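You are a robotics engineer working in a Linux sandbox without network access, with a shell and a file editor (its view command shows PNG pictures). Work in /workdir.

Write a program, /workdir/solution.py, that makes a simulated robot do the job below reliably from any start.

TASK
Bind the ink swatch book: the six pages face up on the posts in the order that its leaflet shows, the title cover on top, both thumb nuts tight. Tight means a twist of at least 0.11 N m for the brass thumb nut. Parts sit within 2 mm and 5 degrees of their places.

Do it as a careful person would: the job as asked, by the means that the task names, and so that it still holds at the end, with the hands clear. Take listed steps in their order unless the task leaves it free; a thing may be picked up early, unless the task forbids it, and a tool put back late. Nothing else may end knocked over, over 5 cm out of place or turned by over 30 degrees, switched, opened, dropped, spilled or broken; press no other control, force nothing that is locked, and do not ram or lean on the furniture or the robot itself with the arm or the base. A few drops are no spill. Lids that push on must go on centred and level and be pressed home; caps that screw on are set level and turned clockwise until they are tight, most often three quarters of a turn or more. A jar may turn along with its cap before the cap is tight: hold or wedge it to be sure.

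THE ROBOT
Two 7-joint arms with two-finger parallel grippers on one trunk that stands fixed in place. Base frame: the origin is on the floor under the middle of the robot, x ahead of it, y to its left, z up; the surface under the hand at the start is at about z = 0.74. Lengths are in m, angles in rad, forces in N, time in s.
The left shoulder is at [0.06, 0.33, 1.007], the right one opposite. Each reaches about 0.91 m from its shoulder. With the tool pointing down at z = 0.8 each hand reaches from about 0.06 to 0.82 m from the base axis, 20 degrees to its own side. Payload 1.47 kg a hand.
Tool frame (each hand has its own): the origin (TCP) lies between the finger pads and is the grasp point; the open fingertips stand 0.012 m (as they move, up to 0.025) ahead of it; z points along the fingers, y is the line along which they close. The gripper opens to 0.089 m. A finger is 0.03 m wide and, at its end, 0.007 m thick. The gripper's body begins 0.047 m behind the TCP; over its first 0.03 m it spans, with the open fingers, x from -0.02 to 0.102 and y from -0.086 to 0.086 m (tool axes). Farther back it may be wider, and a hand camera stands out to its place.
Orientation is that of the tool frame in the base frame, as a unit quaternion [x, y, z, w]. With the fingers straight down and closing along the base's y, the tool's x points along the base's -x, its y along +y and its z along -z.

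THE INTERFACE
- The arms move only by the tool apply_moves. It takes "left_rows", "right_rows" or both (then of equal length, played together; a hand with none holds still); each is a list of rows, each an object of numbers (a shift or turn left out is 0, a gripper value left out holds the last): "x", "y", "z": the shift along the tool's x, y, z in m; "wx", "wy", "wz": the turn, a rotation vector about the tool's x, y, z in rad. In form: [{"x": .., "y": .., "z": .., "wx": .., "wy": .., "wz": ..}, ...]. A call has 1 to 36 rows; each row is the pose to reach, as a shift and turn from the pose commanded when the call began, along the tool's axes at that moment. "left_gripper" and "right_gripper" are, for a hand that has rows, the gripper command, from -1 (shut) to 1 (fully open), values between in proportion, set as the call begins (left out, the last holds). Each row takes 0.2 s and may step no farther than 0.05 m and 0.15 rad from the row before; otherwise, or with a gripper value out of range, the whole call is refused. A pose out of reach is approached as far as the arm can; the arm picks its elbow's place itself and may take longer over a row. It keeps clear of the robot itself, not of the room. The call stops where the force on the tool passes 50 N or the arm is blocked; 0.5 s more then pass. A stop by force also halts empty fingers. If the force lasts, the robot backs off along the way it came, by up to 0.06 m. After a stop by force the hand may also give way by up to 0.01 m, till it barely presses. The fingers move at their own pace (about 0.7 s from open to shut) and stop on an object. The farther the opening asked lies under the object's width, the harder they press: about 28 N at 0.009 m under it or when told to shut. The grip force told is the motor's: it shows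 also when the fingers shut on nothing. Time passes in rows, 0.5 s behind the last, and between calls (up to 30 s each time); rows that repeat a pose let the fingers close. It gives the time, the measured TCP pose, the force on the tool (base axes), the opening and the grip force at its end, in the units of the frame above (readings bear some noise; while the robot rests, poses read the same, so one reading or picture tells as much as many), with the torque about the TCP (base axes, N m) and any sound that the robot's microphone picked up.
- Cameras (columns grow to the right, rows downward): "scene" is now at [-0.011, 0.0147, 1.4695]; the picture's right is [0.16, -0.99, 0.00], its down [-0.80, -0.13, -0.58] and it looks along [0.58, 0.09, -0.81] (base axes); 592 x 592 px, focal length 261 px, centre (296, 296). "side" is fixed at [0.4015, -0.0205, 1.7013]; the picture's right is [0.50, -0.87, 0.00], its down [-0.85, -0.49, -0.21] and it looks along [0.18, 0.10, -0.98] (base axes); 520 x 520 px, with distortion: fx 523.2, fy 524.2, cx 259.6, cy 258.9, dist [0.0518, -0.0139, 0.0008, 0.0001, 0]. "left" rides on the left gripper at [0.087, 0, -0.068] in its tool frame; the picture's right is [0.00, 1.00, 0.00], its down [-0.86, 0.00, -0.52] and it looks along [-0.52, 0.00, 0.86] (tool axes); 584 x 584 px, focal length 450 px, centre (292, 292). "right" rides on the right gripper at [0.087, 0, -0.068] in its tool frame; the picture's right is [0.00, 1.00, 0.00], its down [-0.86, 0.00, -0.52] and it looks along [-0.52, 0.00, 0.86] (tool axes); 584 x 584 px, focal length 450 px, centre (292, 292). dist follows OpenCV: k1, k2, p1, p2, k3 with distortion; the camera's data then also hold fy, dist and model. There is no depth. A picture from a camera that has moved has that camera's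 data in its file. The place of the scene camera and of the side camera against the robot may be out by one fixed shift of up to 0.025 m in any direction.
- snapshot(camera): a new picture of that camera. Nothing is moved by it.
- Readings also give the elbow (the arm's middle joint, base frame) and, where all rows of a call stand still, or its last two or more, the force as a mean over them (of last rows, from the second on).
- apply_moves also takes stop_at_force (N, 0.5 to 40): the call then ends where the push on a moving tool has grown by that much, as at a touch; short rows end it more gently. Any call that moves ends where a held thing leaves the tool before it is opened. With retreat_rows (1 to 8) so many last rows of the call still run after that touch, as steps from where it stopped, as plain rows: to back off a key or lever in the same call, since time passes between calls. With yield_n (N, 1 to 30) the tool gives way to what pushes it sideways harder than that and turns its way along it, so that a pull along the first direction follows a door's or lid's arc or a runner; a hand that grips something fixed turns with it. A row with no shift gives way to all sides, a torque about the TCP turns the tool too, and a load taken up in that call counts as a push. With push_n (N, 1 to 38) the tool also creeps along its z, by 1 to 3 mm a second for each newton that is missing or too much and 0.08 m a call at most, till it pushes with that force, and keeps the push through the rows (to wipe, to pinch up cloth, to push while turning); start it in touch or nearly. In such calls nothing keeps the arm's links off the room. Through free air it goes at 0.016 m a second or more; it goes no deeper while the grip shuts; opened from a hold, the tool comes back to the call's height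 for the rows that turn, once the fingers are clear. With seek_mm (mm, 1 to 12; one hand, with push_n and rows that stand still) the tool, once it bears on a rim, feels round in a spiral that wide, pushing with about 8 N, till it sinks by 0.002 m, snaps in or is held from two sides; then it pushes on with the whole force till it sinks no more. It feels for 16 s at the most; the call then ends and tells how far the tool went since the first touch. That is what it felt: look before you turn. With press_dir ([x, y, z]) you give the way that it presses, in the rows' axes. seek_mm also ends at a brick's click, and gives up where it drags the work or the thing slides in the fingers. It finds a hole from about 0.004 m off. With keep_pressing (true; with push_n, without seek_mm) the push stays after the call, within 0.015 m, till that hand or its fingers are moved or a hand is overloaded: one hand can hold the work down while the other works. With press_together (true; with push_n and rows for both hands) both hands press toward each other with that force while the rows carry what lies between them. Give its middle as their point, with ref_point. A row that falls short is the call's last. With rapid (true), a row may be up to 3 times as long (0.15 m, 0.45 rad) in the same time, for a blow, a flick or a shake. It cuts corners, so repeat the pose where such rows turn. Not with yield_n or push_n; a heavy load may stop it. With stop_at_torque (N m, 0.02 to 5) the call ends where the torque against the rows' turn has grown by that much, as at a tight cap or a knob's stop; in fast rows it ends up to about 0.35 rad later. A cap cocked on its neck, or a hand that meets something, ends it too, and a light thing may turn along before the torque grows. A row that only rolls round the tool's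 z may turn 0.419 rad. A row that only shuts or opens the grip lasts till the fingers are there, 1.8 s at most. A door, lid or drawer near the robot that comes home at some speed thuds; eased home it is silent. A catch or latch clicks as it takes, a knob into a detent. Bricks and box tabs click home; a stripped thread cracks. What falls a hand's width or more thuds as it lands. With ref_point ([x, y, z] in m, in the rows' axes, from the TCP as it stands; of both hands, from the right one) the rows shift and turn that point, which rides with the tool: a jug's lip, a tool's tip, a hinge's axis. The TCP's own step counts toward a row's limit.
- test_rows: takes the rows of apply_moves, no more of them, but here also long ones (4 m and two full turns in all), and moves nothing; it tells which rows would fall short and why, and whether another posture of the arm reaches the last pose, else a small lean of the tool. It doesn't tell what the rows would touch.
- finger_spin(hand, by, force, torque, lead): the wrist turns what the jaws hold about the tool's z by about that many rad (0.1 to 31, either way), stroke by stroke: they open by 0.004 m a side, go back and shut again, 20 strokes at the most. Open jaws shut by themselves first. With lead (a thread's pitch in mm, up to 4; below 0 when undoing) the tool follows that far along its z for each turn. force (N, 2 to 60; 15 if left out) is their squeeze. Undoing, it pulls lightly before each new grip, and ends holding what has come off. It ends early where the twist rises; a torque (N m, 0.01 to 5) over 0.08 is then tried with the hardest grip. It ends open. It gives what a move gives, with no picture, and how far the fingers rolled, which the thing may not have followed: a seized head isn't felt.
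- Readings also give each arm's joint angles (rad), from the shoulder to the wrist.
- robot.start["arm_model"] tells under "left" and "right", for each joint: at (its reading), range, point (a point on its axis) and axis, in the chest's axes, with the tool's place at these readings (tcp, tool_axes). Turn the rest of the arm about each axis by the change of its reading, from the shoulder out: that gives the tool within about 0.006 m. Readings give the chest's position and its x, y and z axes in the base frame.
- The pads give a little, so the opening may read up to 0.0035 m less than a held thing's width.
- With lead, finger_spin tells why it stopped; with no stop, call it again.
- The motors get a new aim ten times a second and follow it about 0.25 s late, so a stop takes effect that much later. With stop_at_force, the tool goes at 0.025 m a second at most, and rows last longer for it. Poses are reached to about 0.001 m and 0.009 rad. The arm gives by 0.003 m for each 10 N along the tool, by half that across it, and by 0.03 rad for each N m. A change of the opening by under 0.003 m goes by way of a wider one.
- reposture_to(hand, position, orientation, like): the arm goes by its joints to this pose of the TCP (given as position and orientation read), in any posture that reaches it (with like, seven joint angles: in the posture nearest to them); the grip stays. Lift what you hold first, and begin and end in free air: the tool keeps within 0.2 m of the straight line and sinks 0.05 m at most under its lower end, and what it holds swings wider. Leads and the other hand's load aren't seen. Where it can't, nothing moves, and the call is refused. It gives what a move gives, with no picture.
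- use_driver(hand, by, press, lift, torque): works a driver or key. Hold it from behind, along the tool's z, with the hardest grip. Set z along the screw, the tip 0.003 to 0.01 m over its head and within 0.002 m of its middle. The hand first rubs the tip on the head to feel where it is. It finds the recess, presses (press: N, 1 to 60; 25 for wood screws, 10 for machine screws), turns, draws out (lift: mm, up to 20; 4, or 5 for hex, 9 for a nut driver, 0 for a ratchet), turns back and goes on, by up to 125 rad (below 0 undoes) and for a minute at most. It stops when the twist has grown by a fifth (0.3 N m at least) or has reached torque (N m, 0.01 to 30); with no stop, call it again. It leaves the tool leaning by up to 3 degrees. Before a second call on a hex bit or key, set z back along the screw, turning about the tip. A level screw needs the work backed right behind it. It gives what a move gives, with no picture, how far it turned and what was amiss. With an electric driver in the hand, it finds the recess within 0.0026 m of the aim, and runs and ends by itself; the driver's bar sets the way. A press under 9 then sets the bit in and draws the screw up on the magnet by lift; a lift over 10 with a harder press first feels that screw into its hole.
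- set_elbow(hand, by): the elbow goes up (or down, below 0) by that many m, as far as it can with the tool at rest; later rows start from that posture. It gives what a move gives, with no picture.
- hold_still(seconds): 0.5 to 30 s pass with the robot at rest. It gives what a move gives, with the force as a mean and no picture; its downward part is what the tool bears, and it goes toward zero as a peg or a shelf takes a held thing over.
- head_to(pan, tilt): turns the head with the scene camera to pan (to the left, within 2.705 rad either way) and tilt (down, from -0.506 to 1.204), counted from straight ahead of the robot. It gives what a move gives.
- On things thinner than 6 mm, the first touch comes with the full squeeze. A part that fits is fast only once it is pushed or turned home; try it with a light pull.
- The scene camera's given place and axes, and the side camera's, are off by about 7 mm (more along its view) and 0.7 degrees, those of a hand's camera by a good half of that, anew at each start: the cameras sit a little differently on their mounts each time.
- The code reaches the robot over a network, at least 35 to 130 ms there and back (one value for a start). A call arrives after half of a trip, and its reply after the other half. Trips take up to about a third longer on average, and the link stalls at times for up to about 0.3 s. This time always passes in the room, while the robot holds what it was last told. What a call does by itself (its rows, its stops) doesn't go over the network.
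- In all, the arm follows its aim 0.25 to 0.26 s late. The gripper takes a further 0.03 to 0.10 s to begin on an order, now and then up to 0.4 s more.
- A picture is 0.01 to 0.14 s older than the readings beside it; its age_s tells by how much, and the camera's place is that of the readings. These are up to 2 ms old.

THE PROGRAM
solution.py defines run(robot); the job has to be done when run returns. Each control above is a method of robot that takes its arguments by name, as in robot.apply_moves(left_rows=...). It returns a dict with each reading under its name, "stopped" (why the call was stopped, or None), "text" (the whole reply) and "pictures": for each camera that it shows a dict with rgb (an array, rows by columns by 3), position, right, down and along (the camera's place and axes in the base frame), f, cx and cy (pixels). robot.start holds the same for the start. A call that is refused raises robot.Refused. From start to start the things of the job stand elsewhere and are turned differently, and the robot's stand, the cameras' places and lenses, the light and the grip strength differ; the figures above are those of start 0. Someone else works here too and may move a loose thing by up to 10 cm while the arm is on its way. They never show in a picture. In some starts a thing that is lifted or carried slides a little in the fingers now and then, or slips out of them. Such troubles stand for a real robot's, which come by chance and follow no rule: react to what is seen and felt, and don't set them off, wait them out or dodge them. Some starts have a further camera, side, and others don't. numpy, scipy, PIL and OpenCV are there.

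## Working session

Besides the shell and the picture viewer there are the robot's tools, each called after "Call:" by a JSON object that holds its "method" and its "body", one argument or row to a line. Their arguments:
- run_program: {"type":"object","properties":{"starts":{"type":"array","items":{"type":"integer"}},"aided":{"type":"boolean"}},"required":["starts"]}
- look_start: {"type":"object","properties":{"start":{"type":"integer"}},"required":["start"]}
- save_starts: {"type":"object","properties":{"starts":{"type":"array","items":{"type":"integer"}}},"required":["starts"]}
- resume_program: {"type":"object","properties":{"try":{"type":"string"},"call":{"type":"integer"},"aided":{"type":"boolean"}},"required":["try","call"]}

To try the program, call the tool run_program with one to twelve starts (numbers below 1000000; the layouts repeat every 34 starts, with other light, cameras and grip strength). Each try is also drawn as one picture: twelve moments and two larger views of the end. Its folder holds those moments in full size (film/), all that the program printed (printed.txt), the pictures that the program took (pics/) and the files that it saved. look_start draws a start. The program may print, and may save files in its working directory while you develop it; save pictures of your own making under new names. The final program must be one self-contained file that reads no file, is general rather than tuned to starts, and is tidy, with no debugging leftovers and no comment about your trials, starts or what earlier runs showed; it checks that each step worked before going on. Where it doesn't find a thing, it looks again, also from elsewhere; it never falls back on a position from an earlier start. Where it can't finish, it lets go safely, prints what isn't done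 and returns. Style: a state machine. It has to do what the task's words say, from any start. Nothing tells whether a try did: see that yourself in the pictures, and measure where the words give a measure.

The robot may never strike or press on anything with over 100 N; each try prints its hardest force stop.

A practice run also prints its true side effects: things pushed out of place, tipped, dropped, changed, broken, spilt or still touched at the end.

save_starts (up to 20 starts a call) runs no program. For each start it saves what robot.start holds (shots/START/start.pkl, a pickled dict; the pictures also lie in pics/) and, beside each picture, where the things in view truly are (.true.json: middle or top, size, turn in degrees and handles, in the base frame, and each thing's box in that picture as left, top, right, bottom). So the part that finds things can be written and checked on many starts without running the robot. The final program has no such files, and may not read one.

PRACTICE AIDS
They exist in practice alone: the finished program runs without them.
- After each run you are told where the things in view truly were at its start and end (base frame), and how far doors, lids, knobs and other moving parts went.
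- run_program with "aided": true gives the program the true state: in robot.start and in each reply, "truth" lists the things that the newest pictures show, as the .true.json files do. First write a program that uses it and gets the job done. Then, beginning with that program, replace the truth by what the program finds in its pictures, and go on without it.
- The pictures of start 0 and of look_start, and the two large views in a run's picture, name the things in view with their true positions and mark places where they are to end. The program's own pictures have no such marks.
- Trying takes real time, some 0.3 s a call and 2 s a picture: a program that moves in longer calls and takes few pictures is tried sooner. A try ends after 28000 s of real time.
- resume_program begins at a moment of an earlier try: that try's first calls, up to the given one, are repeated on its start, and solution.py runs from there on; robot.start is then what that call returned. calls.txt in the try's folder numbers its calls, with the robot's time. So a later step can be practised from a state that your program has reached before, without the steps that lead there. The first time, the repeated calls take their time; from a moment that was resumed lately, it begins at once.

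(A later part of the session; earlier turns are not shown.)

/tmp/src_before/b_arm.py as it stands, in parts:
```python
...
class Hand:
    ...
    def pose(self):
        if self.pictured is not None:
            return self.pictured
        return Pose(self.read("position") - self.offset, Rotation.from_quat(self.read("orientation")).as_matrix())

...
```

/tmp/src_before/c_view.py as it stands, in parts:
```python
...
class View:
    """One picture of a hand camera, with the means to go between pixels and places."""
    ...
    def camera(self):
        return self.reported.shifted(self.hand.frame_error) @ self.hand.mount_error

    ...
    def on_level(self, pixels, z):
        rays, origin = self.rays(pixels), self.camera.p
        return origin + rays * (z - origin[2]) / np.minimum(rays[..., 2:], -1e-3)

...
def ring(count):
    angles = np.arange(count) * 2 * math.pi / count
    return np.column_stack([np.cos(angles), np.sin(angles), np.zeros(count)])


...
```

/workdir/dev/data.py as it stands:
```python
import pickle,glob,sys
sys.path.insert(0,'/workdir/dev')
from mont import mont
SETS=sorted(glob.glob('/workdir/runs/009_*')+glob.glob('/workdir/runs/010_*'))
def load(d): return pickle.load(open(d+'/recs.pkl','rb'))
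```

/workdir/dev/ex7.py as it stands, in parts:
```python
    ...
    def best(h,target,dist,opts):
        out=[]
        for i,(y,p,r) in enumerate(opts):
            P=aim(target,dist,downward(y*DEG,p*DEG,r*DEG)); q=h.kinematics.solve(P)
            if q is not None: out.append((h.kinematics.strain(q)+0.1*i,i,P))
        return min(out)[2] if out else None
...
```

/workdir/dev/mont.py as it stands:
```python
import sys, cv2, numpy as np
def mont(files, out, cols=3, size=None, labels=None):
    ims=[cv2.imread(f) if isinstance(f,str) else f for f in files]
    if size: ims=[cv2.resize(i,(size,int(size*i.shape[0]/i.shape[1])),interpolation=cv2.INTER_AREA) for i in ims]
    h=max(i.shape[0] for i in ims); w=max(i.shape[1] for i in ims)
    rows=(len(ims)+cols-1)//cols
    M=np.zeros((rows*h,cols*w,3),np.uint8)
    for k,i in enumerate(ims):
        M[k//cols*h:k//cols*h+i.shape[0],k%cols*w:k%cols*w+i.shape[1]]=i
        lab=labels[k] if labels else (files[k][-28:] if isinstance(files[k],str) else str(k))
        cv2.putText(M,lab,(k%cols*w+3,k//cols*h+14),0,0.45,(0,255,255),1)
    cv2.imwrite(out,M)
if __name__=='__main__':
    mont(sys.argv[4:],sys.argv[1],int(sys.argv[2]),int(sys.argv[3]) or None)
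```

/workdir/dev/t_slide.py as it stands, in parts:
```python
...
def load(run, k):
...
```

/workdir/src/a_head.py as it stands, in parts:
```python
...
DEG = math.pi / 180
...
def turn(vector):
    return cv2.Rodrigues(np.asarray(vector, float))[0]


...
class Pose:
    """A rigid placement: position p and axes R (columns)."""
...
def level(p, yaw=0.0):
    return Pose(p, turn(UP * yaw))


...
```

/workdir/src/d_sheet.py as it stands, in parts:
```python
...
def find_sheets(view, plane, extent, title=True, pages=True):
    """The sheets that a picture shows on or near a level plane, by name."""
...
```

```bash
cd /workdir && sed -n 270,520p src/h_binder.py; cat dev/z_dev.py dev/ex10.py
```

```text
            return State.FIND_SHEET
        if not scene.threaded(sheet):
            return State.FIND_SHEET
        scene.sheets[name] = sheet
        if (sheet.pose.place(HOLES) - seat.place(HOLES))[:, 2].max() > 0.0022 or sheet.pose.tilt > 2.5 * DEG:
            return State.PRESS_SHEET
        scene.bound.append(scene.sheets.pop(name).name)
        return State.CHOOSE

    def press_sheet(self):
        """Push a sheet that hangs on the posts down with the shut fingers, between the posts."""
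        scene = self.scene
        spot = scene.seat(self.job).place(HOLES.mean(axis=0) * 0.8)
        options = [(0.6 * rank + abs(pitch) / 20, hand, downward(scene.cover.pose.yaw + yaw * DEG, pitch * DEG))
                   for (rank, hand), yaw, pitch in itertools.product(enumerate(self.hands), (90, 270), (0, -10, -20))]

        def assess(hand, R):
            pose = Pose(spot - R[:, 2] * tip_reach(0), R)
            return scene.effort(hand, pose), (hand, pose)
        hand, pose = cheapest(options, assess)
        self.use(hand)
        self.go(pose.raised(POST_HEIGHT + 0.005), 0.0)
        hand.lower(pose.raised(-0.002), 6)
        hand.travel(pose.raised(POST_HEIGHT + 0.07))
        return State.CHECK_SHEET

    # ------------------------------------------------------------ the nuts
    def find_nut(self):
        scene = self.scene
        searches = itertools.chain(self.looks_at(self.nut.pose.p, 0.3, [(180, -25)]) if self.nut else [],
                                   self.overviews(self.nut and self.nut.pose.p))
        while True:
            for guess in sorted(scene.nuts, key=lambda nut: (nut is not self.nut, np.linalg.norm(nut.pose.p - scene.post(self.job)))):
                nut = self.measure_loose_nut(guess.pose.p)
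                scene.nuts.remove(guess)
                post = nut and scene.post_under(nut)
                if post is not None:
                    scene.on_post[post], self.nut = scene.on_post[post] or nut, None
                    return State.CHOOSE
                if nut:
                    scene.nuts.append(nut)
                    self.nut = nut
                    return State.PICK_NUT
                if guess is self.nut:
                    break
            view = next(searches, None)
            if view is None:
                raise Trouble("no loose nut is to be seen")
            self.note_nuts(view)

    def pick_nut(self):
        scene, nut = self.scene, self.nut
        grasp = plan_nut_grasp(scene, nut, self.hands, self.job, self.failed)
        if grasp is None:
            self.trouble = "a nut can't be grasped where it lies"
            return State.FIND_NUT
        self.use(grasp.hand)
        hand = self.hand
        if self.tries[State.PICK_NUT, self.job] == 1 or self.posts_seen_by is not hand:
            scene.set_cover(self.measure_cover(scene.cover.pose, (0.0003, 0.0003, 0.0001, 1e-4, 1e-4, 0.01)) or scene.cover)
            self.posts_seen_by = hand
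        self.go(grasp.pose.raised(HOVER), grasp.opening)
        seen = best_nut([nut.pose], [hand.look()], (0.005, 0.005, 0.00003, 0.002, 0.002, 0.002))
        if seen.support < 0.5 / (1 + len(self.failed)):
            self.failed.append(grasp.pose)
            return State.FIND_NUT
        if not self.close_on(grasp._replace(pose=grasp.pose.shifted(seen.pose.p - nut.pose.p))):
            return State.FIND_NUT
        view = hand.look()
        held = best_nut([seen.pose], [view], (0.002, 0.002, 0.00003, 0.002, 0.002, 0.002))
        self.grip = view.tool.inverse() @ (held if held.support > 0.5 else seen).pose
        self.rest_pitch = grasp.then
        scene.nuts.remove(nut)
        hand.travel(hand.pose.raised(0.03))
        return State.SET_NUT if grasp.then is None else State.LAY_NUT_DOWN

    def see_held_nut(self):
        """Take a picture and bring the grip up to date. Returns the nut's pose."""
        view = self.hand.look()
        last = view.tool @ self.grip
        nut = best_nut([last], [view], (0.0002, 0.0002, 0.0002, 0.002, 0.002, 0.002))
        if nut.support < 0.55 or np.linalg.norm(nut.pose.p - last.p) > 0.0008:
            starts = [last.shifted(view.tool.R[:, 0] * x - UP * z) for x in (-0.003, 0, 0.003) for z in (0, 0.002, 0.004)]
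            nut = best_nut(starts, [view], (0.0002, 0.0002, 0.002, 0.02, 0.02, 0.02), last)
            self.grip = view.tool.inverse() @ nut.pose
        if nut.support < 0.4 or not self.hand.holds(self.width):
            self.grip = view.tool.inverse() @ last
            raise Trouble("the nut is not seen in the hand")
        return view.tool @ self.grip

    def nut_load(self):
        return self.grip.p + 1.1 * NUT_RADIUS * np.vstack([np.eye(3), -np.eye(3)])

    def lay_nut_down(self):
        pose = nut_rest_pose(self.scene, self.hand, self.grip, self.rest_pitch or 0.0)[1]
        if pose is None:
            pose = self.hand.pose.raised(-self.scene.heights(self.hand.pose.place(self.nut_load())).min())
        self.go(pose.raised(0.015), load=self.nut_load())
        self.hand.lower(pose.raised(-0.003), TOUCH, 0.012)
        self.let_go()
        return State.FIND_NUT

    def set_nut(self):
        scene, hand, index = self.scene, self.hand, self.job
        tip = scene.post(index)
        pose = nut_on_post_pose(scene, hand, index, self.grip, -0.2 * NUT_SLIDE)[1]
        if pose is None:
            self.rest_pitch = np.clip(upright_pitch(self.grip.R[:, 2]), -60 * DEG, 20 * DEG)
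            return State.LAY_NUT_DOWN
        for over in (TRAVEL_GAP, 0.003, 0.003, 0.003, 0.003):
            R = swing(pose.R @ self.grip.R[:, 2], UP) @ pose.R
            pose = Pose(tip + UP * NUT_FOOT - R @ self.grip.p, R)
            self.go(pose.raised(over), load=self.nut_load())
            miss = self.see_held_nut().place(-UP * NUT_FOOT) - tip
            if over < TRAVEL_GAP and np.linalg.norm(miss[:2]) < 0.0007:
                break

        def sunk():
            return tip[2] + NUT_FOOT - (hand.pose @ self.grip).p[2]
        hand.lower(pose.raised(-NUT_SLIDE - 0.002), TOUCH, 0.02)
        if sunk() < 0.6 * NUT_SLIDE:
            hand.play([hand.pose] * 3, push_n=8, seek_mm=3, press_dir=(-hand.pose.R[2]).tolist())
        self.see_held_nut()
        if sunk() < 0.6 * NUT_SLIDE:
            hand.travel(hand.pose.raised(TRAVEL_GAP))
            return State.SET_NUT
        self.let_go()
        scene.nuts.remove(self.nut)
        scene.on_post[index] = Nut(Pose(tip + UP * (NUT_FOOT - NUT_SLIDE)))
        return State.SPIN_NUT

    def reach_round_nut(self):
        """Put the open fingers round the nut on the post. Returns the tool's axes, or None if no nut is there."""
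        scene, index = self.scene, self.job
        plan = plan_turning(scene, self.hands, scene.on_post[index].pose.p)
        if plan is None:
            raise Trouble("a post is out of reach")
        hand, R = plan
        self.use(hand)
        self.go(round_nut(scene.on_post[index].pose.p, R).raised(0.02), NUT_OPENING)
        self.nut, scene.on_post[index] = scene.on_post[index], self.nut_on_post(index, [hand.look()])
        if scene.on_post[index] is None:
            self.seated[index] = False
            scene.nuts.append(self.nut)
            return None
        self.nut = None
        if hand.lower(round_nut(scene.on_post[index].pose.p, R), 4):
            raise Trouble("the fingers don't get round a nut")
        return R

    def turn_by_strokes(self, R, strokes):
        """Turn the nut with the whole arm, pressing lightly. Returns why the turning was stopped, or None."""
        hand, middle = self.hand, self.scene.on_post[self.job].pose.p

        def arc(start, end):
            return [round_nut(middle, R, angle) for angle in np.linspace(start, end, math.ceil(abs(end - start) / 0.13) + 1)[1:]]
        for stroke in range(strokes):
            if hand.play(arc(-STROKE / 2 if stroke else 0, STROKE / 2)):
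                raise Trouble("the fingers don't get round a nut")
            hand.set_opening(2 * NUT_RADIUS - SQUEEZE)
            if not hand.holds(2 * NUT_RADIUS):
                raise Trouble("the fingers don't hold the nut")
            stopped = hand.play(arc(STROKE / 2, -STROKE / 2), stop_at_torque=NUT_TORQUE, push_n=3, press_dir=(-hand.pose.R[2]).tolist())
            hand.set_opening(NUT_OPENING)
            if stopped:
                return stopped
            middle = middle - UP * STROKE / (2 * math.pi) * THREAD_PITCH_MM / 1000
        return None

    def spin_nut(self):
        """Run the nut down: with the wrist alone if the hand can stand upright over it."""
        R, hand = self.reach_round_nut(), self.hand
        if R is None:
            return State.FIND_NUT
        if slope(-R[:, 2]) < DEG:
            stopped = hand.act("finger_spin", hand=hand.name, by=31.0, force=15, torque=NUT_TORQUE, lead=THREAD_PITCH_MM)["stopped"]
        else:
            stopped = self.turn_by_strokes(R, 6)
        self.seated[self.job] = "torque" in (stopped or "")
        hand.travel(hand.pose.raised(0.02))
        return State.CHOOSE

    def tighten(self):
        """With both nuts run down, turn this one till the twist at the wrist says that it is tight."""
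        R, hand = self.reach_round_nut(), self.hand
        if R is None:
            return State.FIND_NUT
        self.tight[self.job] = "torque" in (self.turn_by_strokes(R, 6) or "")
        hand.travel(hand.pose.raised(0.02))
        return State.CHOOSE

    # ------------------------------------------------------------ the end
    def inspect(self):
        """Make sure that both nuts sit right down on the title cover."""
        scene = self.scene
        top = scene.cover.pose.raised(scene.stack).p
        views = list(self.looks_at(top, 0.19, [(90, 0), (180, 0), (270, 0)]))
        for index in (0, 1):
            nut = self.nut_on_post(index, views)
            if nut is None or nut.pose.p[2] > top[2] + NUT_FOOT + 0.002:
                self.seated[index] = self.tight[index] = False
        return State.CLEAR if all(self.tight) else State.CHOOSE

    def recover(self):
        """Get the hand free, and go on from what it still holds."""
        hand = self.hand
        if self.grip is not None and not hand.holds(self.width):
            self.note_held_thing()
        if self.grip is None and hand.read("grip_force") > 5:
            hand.set_opening(hand.opening + SQUEEZE)
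        height = hand.parking.p[2] - hand.pose.p[2]
        if height > 0:
            hand.move(hand.pose.raised(height if isinstance(self.trouble, Stuck) else min(height, 0.03)))
        if isinstance(self.trouble, Stuck):
            hand.reposture(hand.parking)
        if self.scene.cover is None:
            return State.STAND_BY
        if self.grip is not None:
            return State.THREAD_SHEET if self.job in self.order else State.SET_NUT if self.rest_pitch is None else State.LAY_NUT_DOWN
        if self.order and self.job in self.order[len(self.scene.bound):]:
            return State.FIND_SHEET
        return State.CHOOSE

    def give_up(self):
        sheets = [name for name in self.order or (*INKS, TITLE) if name not in self.scene.bound]
        print(f"Not done ({self.trouble}). Sheets not bound: {', '.join(sheets) or 'none'}. Nuts not tight: {self.tight.count(False)}.")
        if self.grip is not None and self.job in self.order:
            self.lay_sheet_down()
        elif self.grip is not None:
            self.lay_nut_down()
        return State.CLEAR

    def clear(self):
        if self.hand.read("grip_force") > 5:
            self.hand.set_opening(self.hand.opening + SQUEEZE)
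        for hand in self.hands:
            self.park(hand)


def run(robot):
    Binder(robot).run()


# ================= development logging (not part of the final program)
import time as _time, traceback as _tb, json as _json, pickle as _pickle
_LOG = open("log.txt", "a", buffering=1)
_S = dict(n=0, truth=[], b=None, t0=_time.time())
np.set_printoptions(precision=1, suppress=True, linewidth=200)
def _log(*a): print(*a, file=_LOG)
def _d(P):
    if P is None: return 'None'
    y = math.atan2(-P.R[0, 1], P.R[1, 1])
    return f"{P.p*1e3} y{y/DEG:.0f} p{-math.asin(np.clip(P.R[2,0],-1,1))/DEG:.0f} r{math.asin(np.clip(P.R[2,1],-1,1))/DEG:.0f}"
def _t(P): return f"{P.p*1e3} yaw{P.yaw/DEG:.1f} tilt{P.tilt/DEG:.1f}"
def _truth(key):
    return ' '.join(f"T{np.array(t['centre'])*1e3} yaw{t.get('yaw')} tilt{t.get('tilt')}" for t in _S['truth'] if key in t['name'])
_act = Rig.act
def _act2(self, control, **k):
    r = _act(self, control, **k); _S['n'] += 1
    h = k.get('hand') or ('left' if 'left_rows' in k else 'right' if 'right_rows' in k else _S.get('h', 'left')); _S['h'] = h
    H = self.hands[HANDS.index(h)]
    extra = {a: b for a, b in k.items() if not a.endswith('rows') and a not in ('hand', 'position', 'orientation', 'like')}
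    _log(f"    c{_S['n']} t{r['time']:.0f} {control[:6]} {h[0]} n{len(k.get(h+'_rows',[]))} {_d(H.pose)} o{H.opening*1e3:.1f} g{H.read('grip_force'):.0f} F{np.array(H.read('ft_force'))} el{np.array(H.read('elbow'))*100} q{np.array(H.read('joint angles'))[[0,1,2,6]]}",
         ' '.join(f"{a[-7:]}={np.round(b,2)}" for a, b in extra.items()), 'STOP ' + r['stopped'][:150] if r['stopped'] else '')
    if control in ('finger_spin', 'hold_still') or 'seek_mm' in k or 'stop_at_torque' in k:
        _log('      >>', ' | '.join(l for l in r['text'].split('\n') if not l.startswith(('left_', 'right_', 'time', 'chest', 'head'))), H.read('wrist_torque'))
    for l in r['text'].split('\n'):
        if 'leant' in l or ('hardest press' in l and l != _S.get('press')):
            _log('      LEAN', l); _S['press'] = l if 'hardest' in l else _S.get('press')
        if 'sound' in l or 'heard' in l: _log('      SOUND', l)
    return r
Rig.act = _act2
_vi = View.__init__
def _vi2(self, picture, hand):
    _vi(self, picture, hand); _S['pic'] = _S.get('pic', 0) + 1; self.k = _S['pic']
    cv2.imwrite(f"v{self.k:03d}.png", np.asarray(picture['rgb'])[..., ::-1])
    meta = {a: b for a, b in picture.items() if a != 'rgb'}
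    _pickle.dump(dict(meta=meta, hand=hand.name, opening=hand.opening, mp=hand.mount_error.p, mR=hand.mount_error.R, fe=hand.frame_error, truth=_S['truth']), open(f"v{self.k:03d}.pkl", 'wb'))
View.__init__ = _vi2
_look = Hand.look
def _look2(self):
    v = _look(self); _S['n'] += 1
    _log(f"    c{_S['n']} LOOK v{v.k} {self.name[0]} {_d(v.tool)}")
    return v
Hand.look = _look2
def _wrap(name, show):
    f = globals()[name]
    def g(*a, **k):
        t = _time.time(); r = f(*a, **k)
        if _S.get('depth', 0) == 0 or name not in ('refit_sheet', 'best_nut'): _log(f"      {name} {_time.time()-t:.1f}s:", show(r, *a) if r is not None else None)
        return r
    globals()[name] = g
def _deep(name):
    f = globals()[name]
    def g(*a, **k):
        _S['depth'] = 1
        try: return f(*a, **k)
        finally: _S['depth'] = 0
    globals()[name] = g
_deep('find_sheets'); _deep('measure_nut')
_wrap('refit_sheet', lambda r, *a: f"{r.name} {_t(r.pose)} s{r.support:.2f}/{r.seen:.2f} {_truth(r.name)}")
_wrap('find_sheets', lambda r, *a: '; '.join(f"{n} {_t(s.pose)} s{s.support:.2f}" for n, s in r.items()))
_wrap('find_cover', lambda r, *a: f"{_t(r.pose)} s{r.support:.2f}")
_wrap('read_leaflet', lambda r, *a: r)
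_wrap('leaflet_foot', lambda r, *a: r)
_wrap('brass_spots', lambda r, *a: [p[:2] * 1e3 for p in r[:6]])
for _n in ('best_nut', 'measure_nut'): _wrap(_n, lambda r, *a: f"{r.pose.p*1e3} tilt{r.pose.tilt/DEG:.1f} az{math.atan2(r.axis[1],r.axis[0])/DEG:.0f} s{r.support:.2f}/{r.seen:.2f} {_truth('nut')}")
for _n in ('plan_sheet_grasp', 'plan_nut_grasp'): _wrap(_n, lambda r, *a: f"{r.hand.name} {_d(r.pose)} open{r.opening*1e3:.0f} touch{r.touch} then {_d(r.then) if isinstance(r.then,Pose) else r.then and round(r.then/DEG)}")
def _method(name, show):
    f = getattr(Binder, name)
    def g(self, *a, **k):
        r = f(self, *a, **k); _log(f"      {name}:", show(self, r) if r is not None else None); return r
    setattr(Binder, name, g)
_method('calibrate', lambda b, r: f"mount {b.hand.mount_error.p*1e3} {turn_vector(b.hand.mount_error.R)/DEG} " + '; '.join(f"{n} {_t(s.pose)} s{s.support:.2f}" for n, s in r.items()))
_method('measure_cover', lambda b, r: f"{_t(r.pose)} s{r.support:.2f} {_truth('post')}")
_method('see_held_sheet', lambda b, r: f"grip {b.grip.p*1e3}")
_method('see_held_nut', lambda b, r: f"grip {b.grip.p*1e3} axis {b.grip.R[:,2]*100}")
_step = Binder.step
def _step2(self, state):
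    _log(f"{state.name} {self.job} t{self.rig.reading['time']:.0f} c{_S['n']} real{_time.time()-_S['t0']:.0f}" + (f" !! {self.trouble}" if state.name in ('RECOVER', 'GIVE_UP') else ''))
    sc = self.scene
    if state.name == 'RECOVER' and isinstance(self.trouble, Exception) and not isinstance(self.trouble, Trouble): _log('  BUG Error ' + ''.join(_tb.format_exception(self.trouble))[-900:])
    _pickle.dump(dict(cover=sc.cover and (sc.cover.pose.p, sc.cover.pose.R), foot=sc.leaflet_foot, risers=[(r.p, r.R) for r in sc.risers], sheets={n: (s.pose.p, s.pose.R) for n, s in sc.sheets.items()},
                      bound=sc.bound, nuts=[(n.pose.p, n.pose.R) for n in sc.nuts], on_post=[n and (n.pose.p, n.pose.R) for n in sc.on_post], job=self.job, state=state.name,
                      hands={h.name: (h.mount_error.p, h.mount_error.R, h.frame_error, h.offset) for h in self.rig.hands}, hand=self.hand.name, order=self.order, tight=self.tight, seated=self.seated,
                      grip=self.grip and (self.grip.p, self.grip.R), width=self.width), open(f"s{_S['n']:03d}.pkl", 'wb'))
    return _step(self, state)
Binder.step = _step2
class _Robot:
    def __init__(s, r): s._r = r
    def __getattr__(s, n):
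        f = getattr(s._r, n)
        if n != 'snapshot': return f
        def g(**k):
            r = f(**k); _S['truth'] = r.get('truth') or []; return r
        return g
def run(robot):
    b = Binder(_Robot(robot))
    try: b.run()
    except Exception: _log(_tb.format_exc()); print('CRASH', _tb.format_exc()[-300:])
    _log(f"END t{b.rig.reading['time']:.0f} real{_time.time()-_S['t0']:.0f}")
_wrap('plan_slide', lambda r, *a: f"{r[0].name} {_d(r[1])} shift {r[2]*1e3}")
# drop every sheet once on purpose, stop after the sheets
_thread = Binder.thread_sheet
_dropped = set()
def _thread2(self):
    if self.job in _dropped: return _thread(self)
    _dropped.add(self.job)
    rng = np.random.default_rng(int(abs(self.hand.pose.p).sum() * 1e7))
    scene, hand = self.scene, self.hand
    seat = threading_pose(scene, hand, self.job, self.grip, self.width)[1]
    if seat is None: return _thread(self)
    holes = HOLES - UP * sheet_size(self.job)[2]
    above = seat.raised(scene.post_top + TRAVEL_GAP - (seat @ self.grip).place(holes)[:, 2].min())
    if rng.random() < 0.55:
        at = above.nudged(np.r_[rng.normal(0, 0.007, 2), 0, 0, 0, rng.normal(0, 0.06)])
    else:
        poses = hand.between(Pose([*hand.pose.p[:2], above.p[2]], hand.pose.R), above, 0.005)
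        at = poses[int(rng.uniform(0.15, 0.97) * len(poses))]
    self.go(at, load=self.sheet_load())
    hand.set_opening(self.width + 0.008)
    raise Trouble("dropped on purpose")
Binder.thread_sheet = _thread2
Binder.find_nut = lambda self: State.CLEAR
```

```bash
cd /workdir && cat dev/t_slide.py; echo ------; cat dev/sum.py; echo ------; cat dev/grasps.py; echo -----; ls runs | tail -30; python3 dev/sum.py 017
```

```text
from t_plan import *
def load(run, k):
    n=int(run.split('start')[1])%34
    class R: start=pickle.load(open(f'/workdir/shots/{n}/start.pkl','rb'))
    rig=Rig(R); s=pickle.load(open(f'/workdir/runs/{run}/s{k:03d}.pkl','rb')); sc=Scene()
    sc.set_cover(PostCover(Pose(*s['cover']),ON_A_LEVEL)); sc.leaflet_foot=s['foot']; sc.risers=[Pose(*r) for r in s['risers']]
    sc.sheets={n:Sheet(n,Pose(*p)) for n,p in s['sheets'].items()}; sc.bound=s['bound']; sc.nuts=[Nut(Pose(*p)) for p in s['nuts']]
    sc.on_post=[p and Nut(Pose(*p)) for p in s['on_post']]
    for h in rig.hands: h.parking.p[1]=sc.board.p[1]+0.38*h.side; h.pictured=h.parking
    return rig,sc,s
if __name__=='__main__':
  for k in map(int,sys.argv[2:]):
    rig,sc,s=load(sys.argv[1],k); sh=sc.sheets[s['job']]
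    t=time.time(); g=plan_sheet_grasp(sc,sh,rig.hands,[],False); print(sh.pose.p*1e3,sh.pose.tilt/DEG,g and (desc(g.pose),g.touch),'%.1fs'%(time.time()-t))
    t=time.time(); p=plan_slide(sc,sh,rig.hands); print('   ',p and (p[0].name,p[1].p*1e3,desc(p[1]),p[2]*1e3),'%.1fs'%(time.time()-t))
------
import sys,glob,re
# one line per run: states with counts, troubles
for d in sorted(glob.glob(f'/workdir/runs/{sys.argv[1]}*'),key=lambda d:int(d.split('start')[1])):
    L=open(d+'/log.txt').read().split('\n'); n=int(d.split('start')[1])
    st=[l.split() for l in L if re.match('[A-Z]',l)]
    short=dict(PICK_SHEET='P',THREAD_SHEET='T',CHECK_SHEET='c',FIND_SHEET='F',RECOVER='!',PRESS_SHEET='press',SLIDE_SHEET='D',LAY_SHEET_DOWN='lay',FIND_NUT='N',PICK_NUT='p',SET_NUT='s',LAY_NUT_DOWN='l',TIGHTEN='t',SPIN_NUT='o',CHOOSE=' ',CALIBRATE_HAND='C',READ_LEAFLET='R',SURVEY='S',STAND_BY='',INSPECT='I',CLEAR='.')
    print(n,f'L{n%34}',''.join(short.get(s[0],' '+' '.join(s[:3])) for s in st))
    if len(sys.argv)>2:
      for i,l in enumerate(L):
        if '!!' in l or 'LEAN' in l or 'SOUND' in l or 'Error' in l or 'seek' in l: print('     ',i+1,l.strip()[:170])
------
import sys,re,glob,math
num=r'(-?[\d.]+)'
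for d in sorted(glob.glob(f'/workdir/runs/{sys.argv[1]}*')):
    L=open(d+'/log.txt').read().split('\n')
    idx=[i for i,l in enumerate(L) if re.match('[A-Z]',l)]+[len(L)]
    for a,b in zip(idx,idx[1:]):
        if not L[a].startswith('PICK_SHEET'): continue
        B=L[a:b]; close=[l for l in B if ' n1 ' in l and 'gripper=' in l and 'apply' in l and re.search(r'gripper=(-0\.[012]|-0\.0)',l)]
        if not close: continue
        fit=[l for l in B if 'refit_sheet' in l][0]; plan=[l for l in B if 'plan_sheet_grasp' in l][-1]
        m=re.search(r'\[\s*'+num+r'\s+'+num+r'\s+'+num+r'\s*\] yaw'+num+' tilt'+num,fit); sx,sy,sz,syaw,tilt=map(float,m.groups())
        m=re.search(r'\[\s*'+num+r'\s+'+num+r'\s+'+num+r'\s*\] y'+num+' p'+num+' r'+num+r' open(\d+) touch(\w+) then (\w*)',plan); gx,gy,gz,gyaw,p,r,op=map(float,m.groups()[:7]); touch=m.group(8)[0]; then=m.group(9)
        if touch=='F' and tilt<2.5 and abs(sz-763.3)<2.5 and len(sys.argv)<3: continue
        low=[l for l in B if 't_force' in l][0]; lz=float(re.search(r'\[\s*'+num+r'\s+'+num+r'\s+'+num,low).group(3)); F=re.search(r'F\[\s*'+num+r'\s+'+num+r'\s+'+num,low).group(3)
        c=close[0]; o=re.search(r' o([\d.]+) g(-?\d+)',c).groups(); cz=float(re.search(r'\[\s*'+num+r'\s+'+num+r'\s+'+num,c).group(3))
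        skew=(gyaw-syaw+90)%180-90; shift=(gx-sx)*math.cos(math.radians(syaw))+(gy-sy)*math.sin(math.radians(syaw))
        print(d[-3:],a+1,L[a].split()[1][:3],f'z{sz:.0f} tilt{tilt:.0f} p{p:.0f} r{r:.0f} sk{skew:.0f} sh{shift:.0f} {touch} {"noseat" if then else ""} low{lz-gz:.1f} F{F}{"S" if "STOP" in low else ""} dz{cz-lz:.1f} o{o[0]} ->',L[b].split()[0][:6],L[b].split('!!')[1][-30:] if '!!' in L[b] else '')
-----
015_start48
015_start51
015_start57
015_start60
015_start63
015_start64
015_start7
015_start75
016_start105
016_start109
016_start112
016_start114
016_start117
016_start120
016_start123
016_start125
016_start128
016_start130
016_start131
016_start132
017_start136
017_start137
017_start138
017_start140
017_start141
017_start143
017_start148
017_start153
017_start159
017_start165
136 L0 S R C C PT!FPDFPDFPDFPPF!F!F!F!F!F!F!F!F!F!F. END t799 real1015
137 L1 S R C C PT!FPDFPDFPPTc PT!Fcpresscpressc PT!FPFPTc PT!FPFPTcpresscpresscpresscpresscpresscpresscpresscpresscpresscpresscpresscpresscpresscpressc. END t487 real586
138 L2 S R C C PT!FPDF!FPDF!FPDF!FPF!FPFPFPF!F!F!F. END t721 real933
140 L4 S R C C PT!FPTc PT!FPPPTc PT!FPTc PT!FP!FPTcFc PT!FPTc PT!FPTc PT!FPTc N. END t381 real494
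141 L5 S R C C PT!FPDFPDFPDFPF!F!F!F!F!F!F!F!F!F!F. END t805 real985
143 L7 S R C C PT!FPTc PT!FPTc PT!Fc PT!FPTc PT!FPDFPDFPDFPTlayFPTc PT!FPTc PT!FPTc N. END t494 real675
148 L12 S R C C PT!FPTTc PT!FPDFPDFPDFPFPF!F!F!F!F!F!F!F!F!F. END t888 real1113
153 L17 S R C C PT!FPTc PT!FPTc PT!FPFPTc PT!FPTc PT!FPTc PT!FPTTc PT!FPDFP!FPFPFPDFPFPDFPTTTTc N. END t560 real823
159 L23 S R C C PT!FPDFPPDFPPDFPPF!F!F!F!F!F!F!F!F!F!F. END t913 real1126
165 L29 S R C C PT!FPPDFcFcFcFcFcpressc PT!FPDFPPDFPPDFPFcFcpressc PT!FPTc PT!FPTTTc PT!FPFPFPDFPFPDFP!T!T!T!T!T!T!T!T!T!T!T!T!T!T. END t680 real912
```

```bash
cd /workdir && cat dev/recs.py; echo ------; cat dev/brief.py; echo; nproc; free -g | head -2; python3 - <<'E'
import pickle,glob
f=sorted(glob.glob('runs/017_*/v0*.pkl'))[30]
d=pickle.load(open(f,'rb'))
print(f, d['truth'][:3])
E
```

```text
import sys,pickle,glob
sys.path.insert(0,'/workdir/dev')
from mont import mont
d=sys.argv[1]; recs=pickle.load(open(f'/workdir/runs/{d}/recs.pkl','rb'))
idx=[int(a) for a in sys.argv[4:]] or range(len(recs))
mont([recs[i]['pic']['rgb'][...,::-1].copy() for i in idx],'/workdir/dev/m1.png',int(sys.argv[2]),int(sys.argv[3]) or None,[f"{i} {recs[i]['hand']} {recs[i]['tag']}" for i in idx])
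------
import sys,re,glob
# brief.py RUN FROM TO : compact log
d=glob.glob(f'/workdir/runs/{sys.argv[1]}')[0]; L=open(d+'/log.txt').read().split('\n')
a=sys.argv[2]; a=int(a) if a.isdigit() else next(i for i,l in enumerate(L) if re.search(a,l))+1
n=int(sys.argv[3]); allmoves=len(sys.argv)>4; out=0
job=None
for i,l in enumerate(L[a-1:],a):
    if re.match('[A-Z]',l): job=l.split()[1] if len(l.split())>1 else job
    if 'apply_' in l or 'set_el' in l:
        if not allmoves and not re.search('STOP|t_force|push_n|n1 ',l): continue
        l=re.sub(r'el\[.*?\] q\[.*?\]','',l); l=l.replace('apply_ ','').replace('; the commanded pose is now the measured one','')
        l=re.sub(r'ess_dir=\[.*?\]','',l); l=re.sub(r'stopped in (row \d+) \(\w+ hand\)',r'\1',l)
    if 'LOOK' in l and not allmoves: l=' '.join(l.split()[1:3])
    if 'find_sheets' in l: l='  find '+';'.join(p for p in l.split(':',1)[1].split(';') if job in p)
    if 'see_held' in l or 'brass_spots' in l or '>>' in l: continue
    l=re.sub(r' real\d+','',l); l=re.sub(r' \d+\.\ds:',':',l); l=re.sub(r' +',' ',l)
    print(l[:170],end=' ' if l.startswith('LOOK') else '\n'); out+=1
    if out>=n: print('next line',i+1); break

2
               total        used        free      shared  buff/cache   available
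Mem:               3           0           3           0           0           3
runs/017_start136/v031.pkl [{'name': 'black swatch page', 'centre': [0.567, 0.066, 0.756], 'size': [0.096, 0.052, 0.002], 'yaw': -92.0, 'tilt': 180, 'foot_top_z': [0.755, 0.757]}, {'name': 'purple swatch page', 'centre': [0.59, 0.185, 0.761], 'size': [0.096, 0.052, 0.002], 'yaw': -2.0, 'tilt': 0, 'foot_top_z': [0.76, 0.762]}, {'name': 'blue swatch page', 'centre': [0.59, -0.215, 0.761], 'size': [0.096, 0.052, 0.002], 'yaw': 178.0, 'tilt': 0, 'foot_top_z': [0.76, 0.762]}]
```

```bash
cd /workdir && cat dev/t_plan.py | head -30; cat dev/t_find.py | head -40
```

```text
from off import *
import json
def truth_of(n):
    th={}
    for f in glob.glob(f'/workdir/shots/{n}/pics/*.true.json'):
        for t in json.load(open(f))['things']: th[(t['name'],tuple(t['centre']))]=t
    return list(th.values())
def make(n):
    class R: start=pickle.load(open(f'/workdir/shots/{n}/start.pkl','rb'))
    rig=Rig(R); th=truth_of(n); sc=Scene()
    S=true_sheets(th); g=[s for s in S if s.name=='title'][0].pose.p-[0.11,0.08,0]
    sc.set_cover(PostCover(level([g[0],g[1],0.755],-math.pi/2),ON_A_LEVEL)); sc.leaflet_foot=0.125+0.03
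    sc.sheets={s.name:s for s in S}; sc.risers=[level([*s.pose.p[:2],0.76],s.pose.yaw) for s in S]
    for t in th:
        if 'nut' in t['name']:
            R_=turn([0,(-1 if t['centre'][0]<g[0] else 1)*t['tilt']*DEG,0]); c=np.array(t['centre']); z=(0.752 if c[2]>0.755 else 0.74)+nut_height(t['tilt']*DEG)
            sc.nuts.append(Nut(Pose([*(c+R_[:,2]*0.0015)[:2],z],R_)))
    for h in rig.hands: h.parking.p[1]=g[1]+0.38*h.side; h.pictured=h.parking
    return rig,sc
def desc(P):
    if P is None: return 'None'
    y=math.atan2(-P.R[0,1],P.R[1,1]); return f"y{y/DEG:.0f} p{-math.asin(P.R[2,0])/DEG:.0f}"+(f" r{math.asin(P.R[2,1])/DEG:.0f}" if abs(P.R[2,1])>0.01 else '')
if __name__=='__main__':
  for n in map(int,sys.argv[1:]):
    rig,sc=make(n); out=[]; t0=time.time()
    for name in ('black','purple','blue','teal','green','red','title'):
        if name not in sc.sheets: out.append('?'); sc.bound.append(name); continue
        g=plan_sheet_grasp(sc,sc.sheets[name],rig.hands)
        out.append(f"{name[:3]}:"+('NONE' if g is None else f"{g.hand.name[0]} {desc(g.pose)} s{sc.sheets[name].pose.local(g.pose.place([0,0,0.018]))[0]*1e3:.0f}>{desc(g.then)}"))
        del sc.sheets[name]; sc.bound.append(name)
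from off import *
for d in SETS:
    recs,H,th=dataset(d); T={s.name:s for s in true_sheets(th)}
    C=np.array([t for t in th if 'board' in t['name']][0]['centre'])-[0.035,0,0]
    for r in recs:
        v=r['view']; t=time.time()
        if r['tag']=='over':
            pl=level(v.on_level(v.centre,0.762)); S=find_sheets(v,pl,0.75); t1=time.time()-t
            c=find_cover(v,level(v.on_level(v.centre,0.755)),0.75)
            print(d[-2:],r['hand'][0],' '.join(f"{n}:{s.support:.2f}/{np.linalg.norm(s.pose.p-T[n].pose.p)*1e3:.0f}/{wrap(s.pose.yaw-T[n].pose.yaw)/DEG:.0f}/{s.pose.tilt/DEG:.0f}" for n,s in S.items()),'| cover',c and (round(c.support,2),(c.pose.p-C)[:2]*1e3,round(c.pose.yaw/DEG)),'%.1f %.1f'%(t1,time.time()-t))
        if r['tag']=='leaflet':
            lean=20*DEG; R=np.column_stack([[0,-1,0],[math.sin(lean),0,math.cos(lean)],[-math.cos(lean),0,math.sin(lean)]])
            print('   ',read_leaflet(v,Pose([C[0]+0.31,C[1],0.89],R)))
```

```bash
cd /workdir && cat dev/off.py | head -50; cat > dev/t_steep.py <<'E'
from off import *
import re
class FH:
    def __init__(s,d): s.opening=d['opening']; s.mount_error=Pose(d['mp'],d['mR']); s.frame_error=d['fe']; s.name=d['hand']
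def lv(run,k):
    d=pickle.load(open(f'/workdir/runs/{run}/v{k:03d}.pkl','rb')); pic=dict(d['meta']); pic['rgb']=cv2.imread(f'/workdir/runs/{run}/v{k:03d}.png')[...,::-1]
    return View(pic,FH(d)),d['truth']
def cases(batch):
    for d in sorted(glob.glob(f'/workdir/runs/{batch}*')):
        run=d.split('/')[-1]; state=None; seen={}
        for l in open(d+'/log.txt'):
            if re.match('[A-Z]',l): state=l.split()[:2]
            m=re.search(r'LOOK v(\d+)',l)
            if m and state[0]=='FIND_SHEET':
                k=int(m.group(1)); T=[t for t in pickle.load(open(f'{d}/v{k:03d}.pkl','rb'))['truth'] if state[1] in t['name']]
                if T and 14<T[0].get('tilt',0)<75:
                    key=(state[1],T[0]['tilt']//3); seen[key]=seen.get(key,0)+1
                    if seen[key]<=3: yield run,k,state[1],T[0]
if __name__=='__main__':
    C=list(cases(sys.argv[1])); print(len(C))
    for run,k,name,T in C:
        v,_=lv(run,k); c=np.array(T['centre']); dist=np.linalg.norm(c-v.camera.p)
        out=f"{run[-3:]} v{k} {name[:3]} d{dist*100:.0f} T{T['tilt']}"
        mid=v.on_level(v.centre,0.76)
        for label,planes,ext in (('flat',[level(mid)],1.6*np.linalg.norm(mid-v.camera.p)),('steep',[Pose(c+np.array([0.02,-0.01,0.003]),turn(35*DEG*a)) for a in ring(6)],0.2)):
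            t=time.time(); best=None
            for pl in planes:
                s=find_sheets(v,pl,ext,name=='title',name!='title').get(name)
                if s and (best is None or s.support>best.support): best=s
            out+=f" | {label} "+(f"t{best.pose.tilt/DEG:.0f} e{np.linalg.norm(best.pose.p-c)*1e3:.0f} s{best.support:.2f}" if best else 'none')+f" {time.time()-t:.1f}s"
        print(out,flush=True)
E
cd dev && timeout 560 python3 t_steep.py 017
```

```text
import sys,glob,pickle,time,os
sys.path.insert(0,'/workdir/dev')
from data import *
for f in sorted(glob.glob('/workdir/src/[a-z]_*.py')): exec(compile(open(f).read(),f,'exec'))
np.set_printoptions(precision=2,suppress=True,linewidth=220)
class FakeHand:
    def __init__(s,name):
        s.name=name; s.mount_error=Pose(np.zeros(3)); s.frame_error=np.zeros(3); s.white_balance=np.ones(3,np.float32); s.opening=0.089
def dataset(d):
    recs=load(d); H={n:FakeHand(n) for n in HANDS}; th={}
    for r in recs:
        H[r['hand']].opening=r['opening']; r['view']=View(r['pic'],H[r['hand']])
        for t in r['truth']: th[(t['name'],tuple(t['centre']))]=t
    return recs,H,list(th.values())
def true_sheets(th):
    out=[]
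    for t in th:
        if 'swatch page' in t['name']: out.append(Sheet(t['name'].split()[0],level([*t['centre'][:2],0.7624],t['yaw']*DEG)))
        if 'title' in t['name']: out.append(Sheet('title',level([*t['centre'][:2],0.763],t['yaw']*DEG)))
    return out
def draw(view,parts,scale=2,found=True,crop=None,reach=2):
    im=cv2.resize(np.clip(view.rgb[...,::-1],0,255).astype(np.uint8),None,fx=scale,fy=scale,interpolation=cv2.INTER_CUBIC)
    allp=[]
    for p in parts:
        m=Match(p,view,reach)
        if not len(m.points): continue
        r=m.linearise()[0]; px=view.pixels(p.pose.place(m.points)); allp.append(px)
        for q,rr,w in zip(px,r,m.weight):
            cv2.circle(im,tuple(((q+0.5)*scale-0.5).round().astype(int).tolist()),1 if scale>2 else 0,(0,255,0) if abs(rr)<1 and w>0.3 else (0,0,255),-1)
    if crop and allp:
        c=(np.vstack(allp).mean(0)*scale).astype(int); im=cv2.getRectSubPix(im,(crop,crop),(float(c[0]),float(c[1])))
    return im
def calibrated(d):
    recs,H,th=dataset(d); f='/workdir/dev/cache_'+os.path.basename(d)+'.pkl'
    C=np.array([t for t in th if 'board' in t['name']][0]['centre'])-[0.035,0,0]
    if os.path.exists(f):
        for n,(p,R,e) in pickle.load(open(f,'rb')).items(): H[n].mount_error=Pose(p,R); H[n].frame_error=e
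        return recs,H,th,C
    for n,h in H.items():
        sheets=[s for s in true_sheets(th) if s.name!='title' and (s.pose.p[1]>C[1])==(n=='left')]
        for s in sheets: s.slack=np.array([0.02,0.02,0.02,0.01,0.01,0.3])
        fit(sheets,[r['view'] for r in recs if r['hand']==n and r['tag']=='cal'],(20,14,10,6,4,3,2,2),h)
        fit(sheets,[r['view'] for r in recs if r['hand']==n and r['tag']!='leaflet'],(14,10,6,4,3,2,2),h)
        h.frame_error=-np.mean([s.pose.p-s.anchor.p for s in sheets],0)
    pickle.dump({n:(h.mount_error.p,h.mount_error.R,h.frame_error) for n,h in H.items()},open(f,'wb'))
    return recs,H,th,C
47
136 v20 bla d26 T42 | flat none 0.5s | steep none 3.1s
136 v21 bla d21 T42 | flat t41 e3 s0.93 0.8s | steep t41 e3 s0.93 3.7s
136 v22 bla d28 T42 | flat none 0.8s | steep none 3.1s
137 v20 bla d25 T32 | flat none 0.8s | steep t32 e1 s0.96 3.4s
137 v21 bla d20 T32 | flat t31 e2 s0.94 0.8s | steep t31 e2 s0.93 4.0s
137 v22 bla d26 T31 | flat none 0.9s | steep t32 e3 s0.85 4.1s
137 v35 pur d26 T25 | flat t23 e4 s0.85 0.8s | steep t25 e4 s0.95 4.3s
138 v20 bla d25 T38 | flat none 0.7s | steep none 3.6s
138 v21 bla d20 T38 | flat t38 e4 s0.95 0.7s | steep t38 e4 s0.96 4.2s
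138 v22 bla d27 T36 | flat none 0.6s | steep t36 e4 s0.99 3.7s
138 v62 bla d27 T39 | flat none 0.8s | steep t39 e5 s1.00 3.5s
138 v63 bla d22 T39 | flat t39 e4 s0.90 0.7s | steep t39 e4 s0.90 4.2s
138 v64 bla d22 T39 | flat none 0.6s | steep t39 e4 s0.97 3.5s
138 v76 bla d27 T42 | flat none 0.7s | steep none 3.1s
138 v77 bla d22 T42 | flat t42 e4 s0.90 0.8s | steep t42 e4 s0.90 4.3s
138 v79 bla d27 T43 | flat none 0.7s | steep none 3.2s
138 v82 bla d26 T49 | flat none 0.7s | steep none 2.7s
138 v83 bla d22 T49 | flat none 0.9s | steep t49 e4 s0.90 3.7s
138 v84 bla d22 T49 | flat none 0.7s | steep none 2.9s
140 v41 blu d26 T29 | flat none 0.7s | steep t29 e3 s0.97 4.5s
140 v42 blu d20 T29 | flat t29 e3 s0.94 0.7s | steep t29 e3 s0.99 4.3s
140 v71 red d27 T19 | flat none 1.0s | steep t19 e3 s0.99 4.0s
140 v79 tit d27 T16 | flat t17 e2 s0.98 0.3s | steep t17 e2 s0.98 1.9s
141 v20 bla d26 T33 | flat none 0.7s | steep none 4.4s
141 v21 bla d21 T33 | flat t31 e3 s0.82 0.6s | steep t34 e3 s0.94 3.2s
141 v22 bla d27 T33 | flat t27 e4 s0.81 0.7s | steep none 3.9s
143 v52 gre d26 T22 | flat t23 e3 s0.98 0.6s | steep t23 e3 s0.98 4.1s
143 v53 gre d28 T22 | flat t23 e3 s0.98 0.5s | steep none 4.8s
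143 v54 gre d27 T22 | flat t23 e3 s0.97 0.6s | steep t35 e1 s0.74 4.6s
143 v67 red d27 T19 | flat t20 e3 s0.99 0.6s | steep none 5.0s
143 v76 tit d27 T16 | flat t17 e3 s0.96 0.5s | steep t18 e3 s0.96 2.1s
148 v32 pur d26 T38 | flat none 0.6s | steep none 3.6s
148 v33 pur d21 T38 | flat t37 e4 s0.99 0.6s | steep t37 e4 s0.99 2.4s
148 v34 pur d27 T38 | flat none 0.6s | steep none 3.8s
148 v41 pur d27 T32 | flat t26 e4 s0.82 0.4s | steep t31 e4 s0.97 3.8s
148 v42 pur d23 T32 | flat t22 e5 s0.81 0.8s | steep t31 e4 s0.98 3.2s
159 v20 bla d25 T36 | flat none 0.7s | steep none 4.0s
159 v21 bla d20 T36 | flat t31 e4 s0.80 1.0s | steep t36 e3 s0.96 3.2s
159 v22 bla d27 T36 | flat none 0.9s | steep none 4.0s
165 v20 bla d26 T31 | flat t24 e4 s0.75 0.7s | steep none 4.5s
165 v22 bla d27 T31 | flat none 0.8s | steep none 4.9s
165 v23 bla d22 T31 | flat t31 e2 s0.89 0.9s | steep t31 e2 s0.89 4.7s
165 v43 pur d26 T32 | flat none 0.8s | steep none 3.8s
165 v44 pur d21 T32 | flat t26 e3 s0.75 0.9s | steep t32 e3 s1.00 3.5s
165 v45 pur d27 T32 | flat t24 e5 s0.79 0.9s | steep t32 e3 s0.97 4.2s
165 v51 pur d27 T26 | flat t17 e3 s0.81 1.0s | steep none 4.5s
165 v54 pur d27 T26 | flat t23 e3 s0.89 0.7s | steep t26 e3 s0.93 5.0s
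```

```bash
cd /workdir && cat dev/mont.py && python3 dev/mont.py dev/m1.png 3 450 runs/017_start136/v020.png runs/017_start141/v020.png runs/017_start159/v020.png runs/017_start148/v032.png runs/017_start165/v022.png runs/017_start143/v067.png
```

```text
import sys, cv2, numpy as np
def mont(files, out, cols=3, size=None, labels=None):
    ims=[cv2.imread(f) if isinstance(f,str) else f for f in files]
    if size: ims=[cv2.resize(i,(size,int(size*i.shape[0]/i.shape[1])),interpolation=cv2.INTER_AREA) for i in ims]
    h=max(i.shape[0] for i in ims); w=max(i.shape[1] for i in ims)
    rows=(len(ims)+cols-1)//cols
    M=np.zeros((rows*h,cols*w,3),np.uint8)
    for k,i in enumerate(ims):
        M[k//cols*h:k//cols*h+i.shape[0],k%cols*w:k%cols*w+i.shape[1]]=i
        lab=labels[k] if labels else (files[k][-28:] if isinstance(files[k],str) else str(k))
        cv2.putText(M,lab,(k%cols*w+3,k//cols*h+14),0,0.45,(0,255,255),1)
    cv2.imwrite(out,M)
if __name__=='__main__':
    mont(sys.argv[4:],sys.argv[1],int(sys.argv[2]),int(sys.argv[3]) or None)
```

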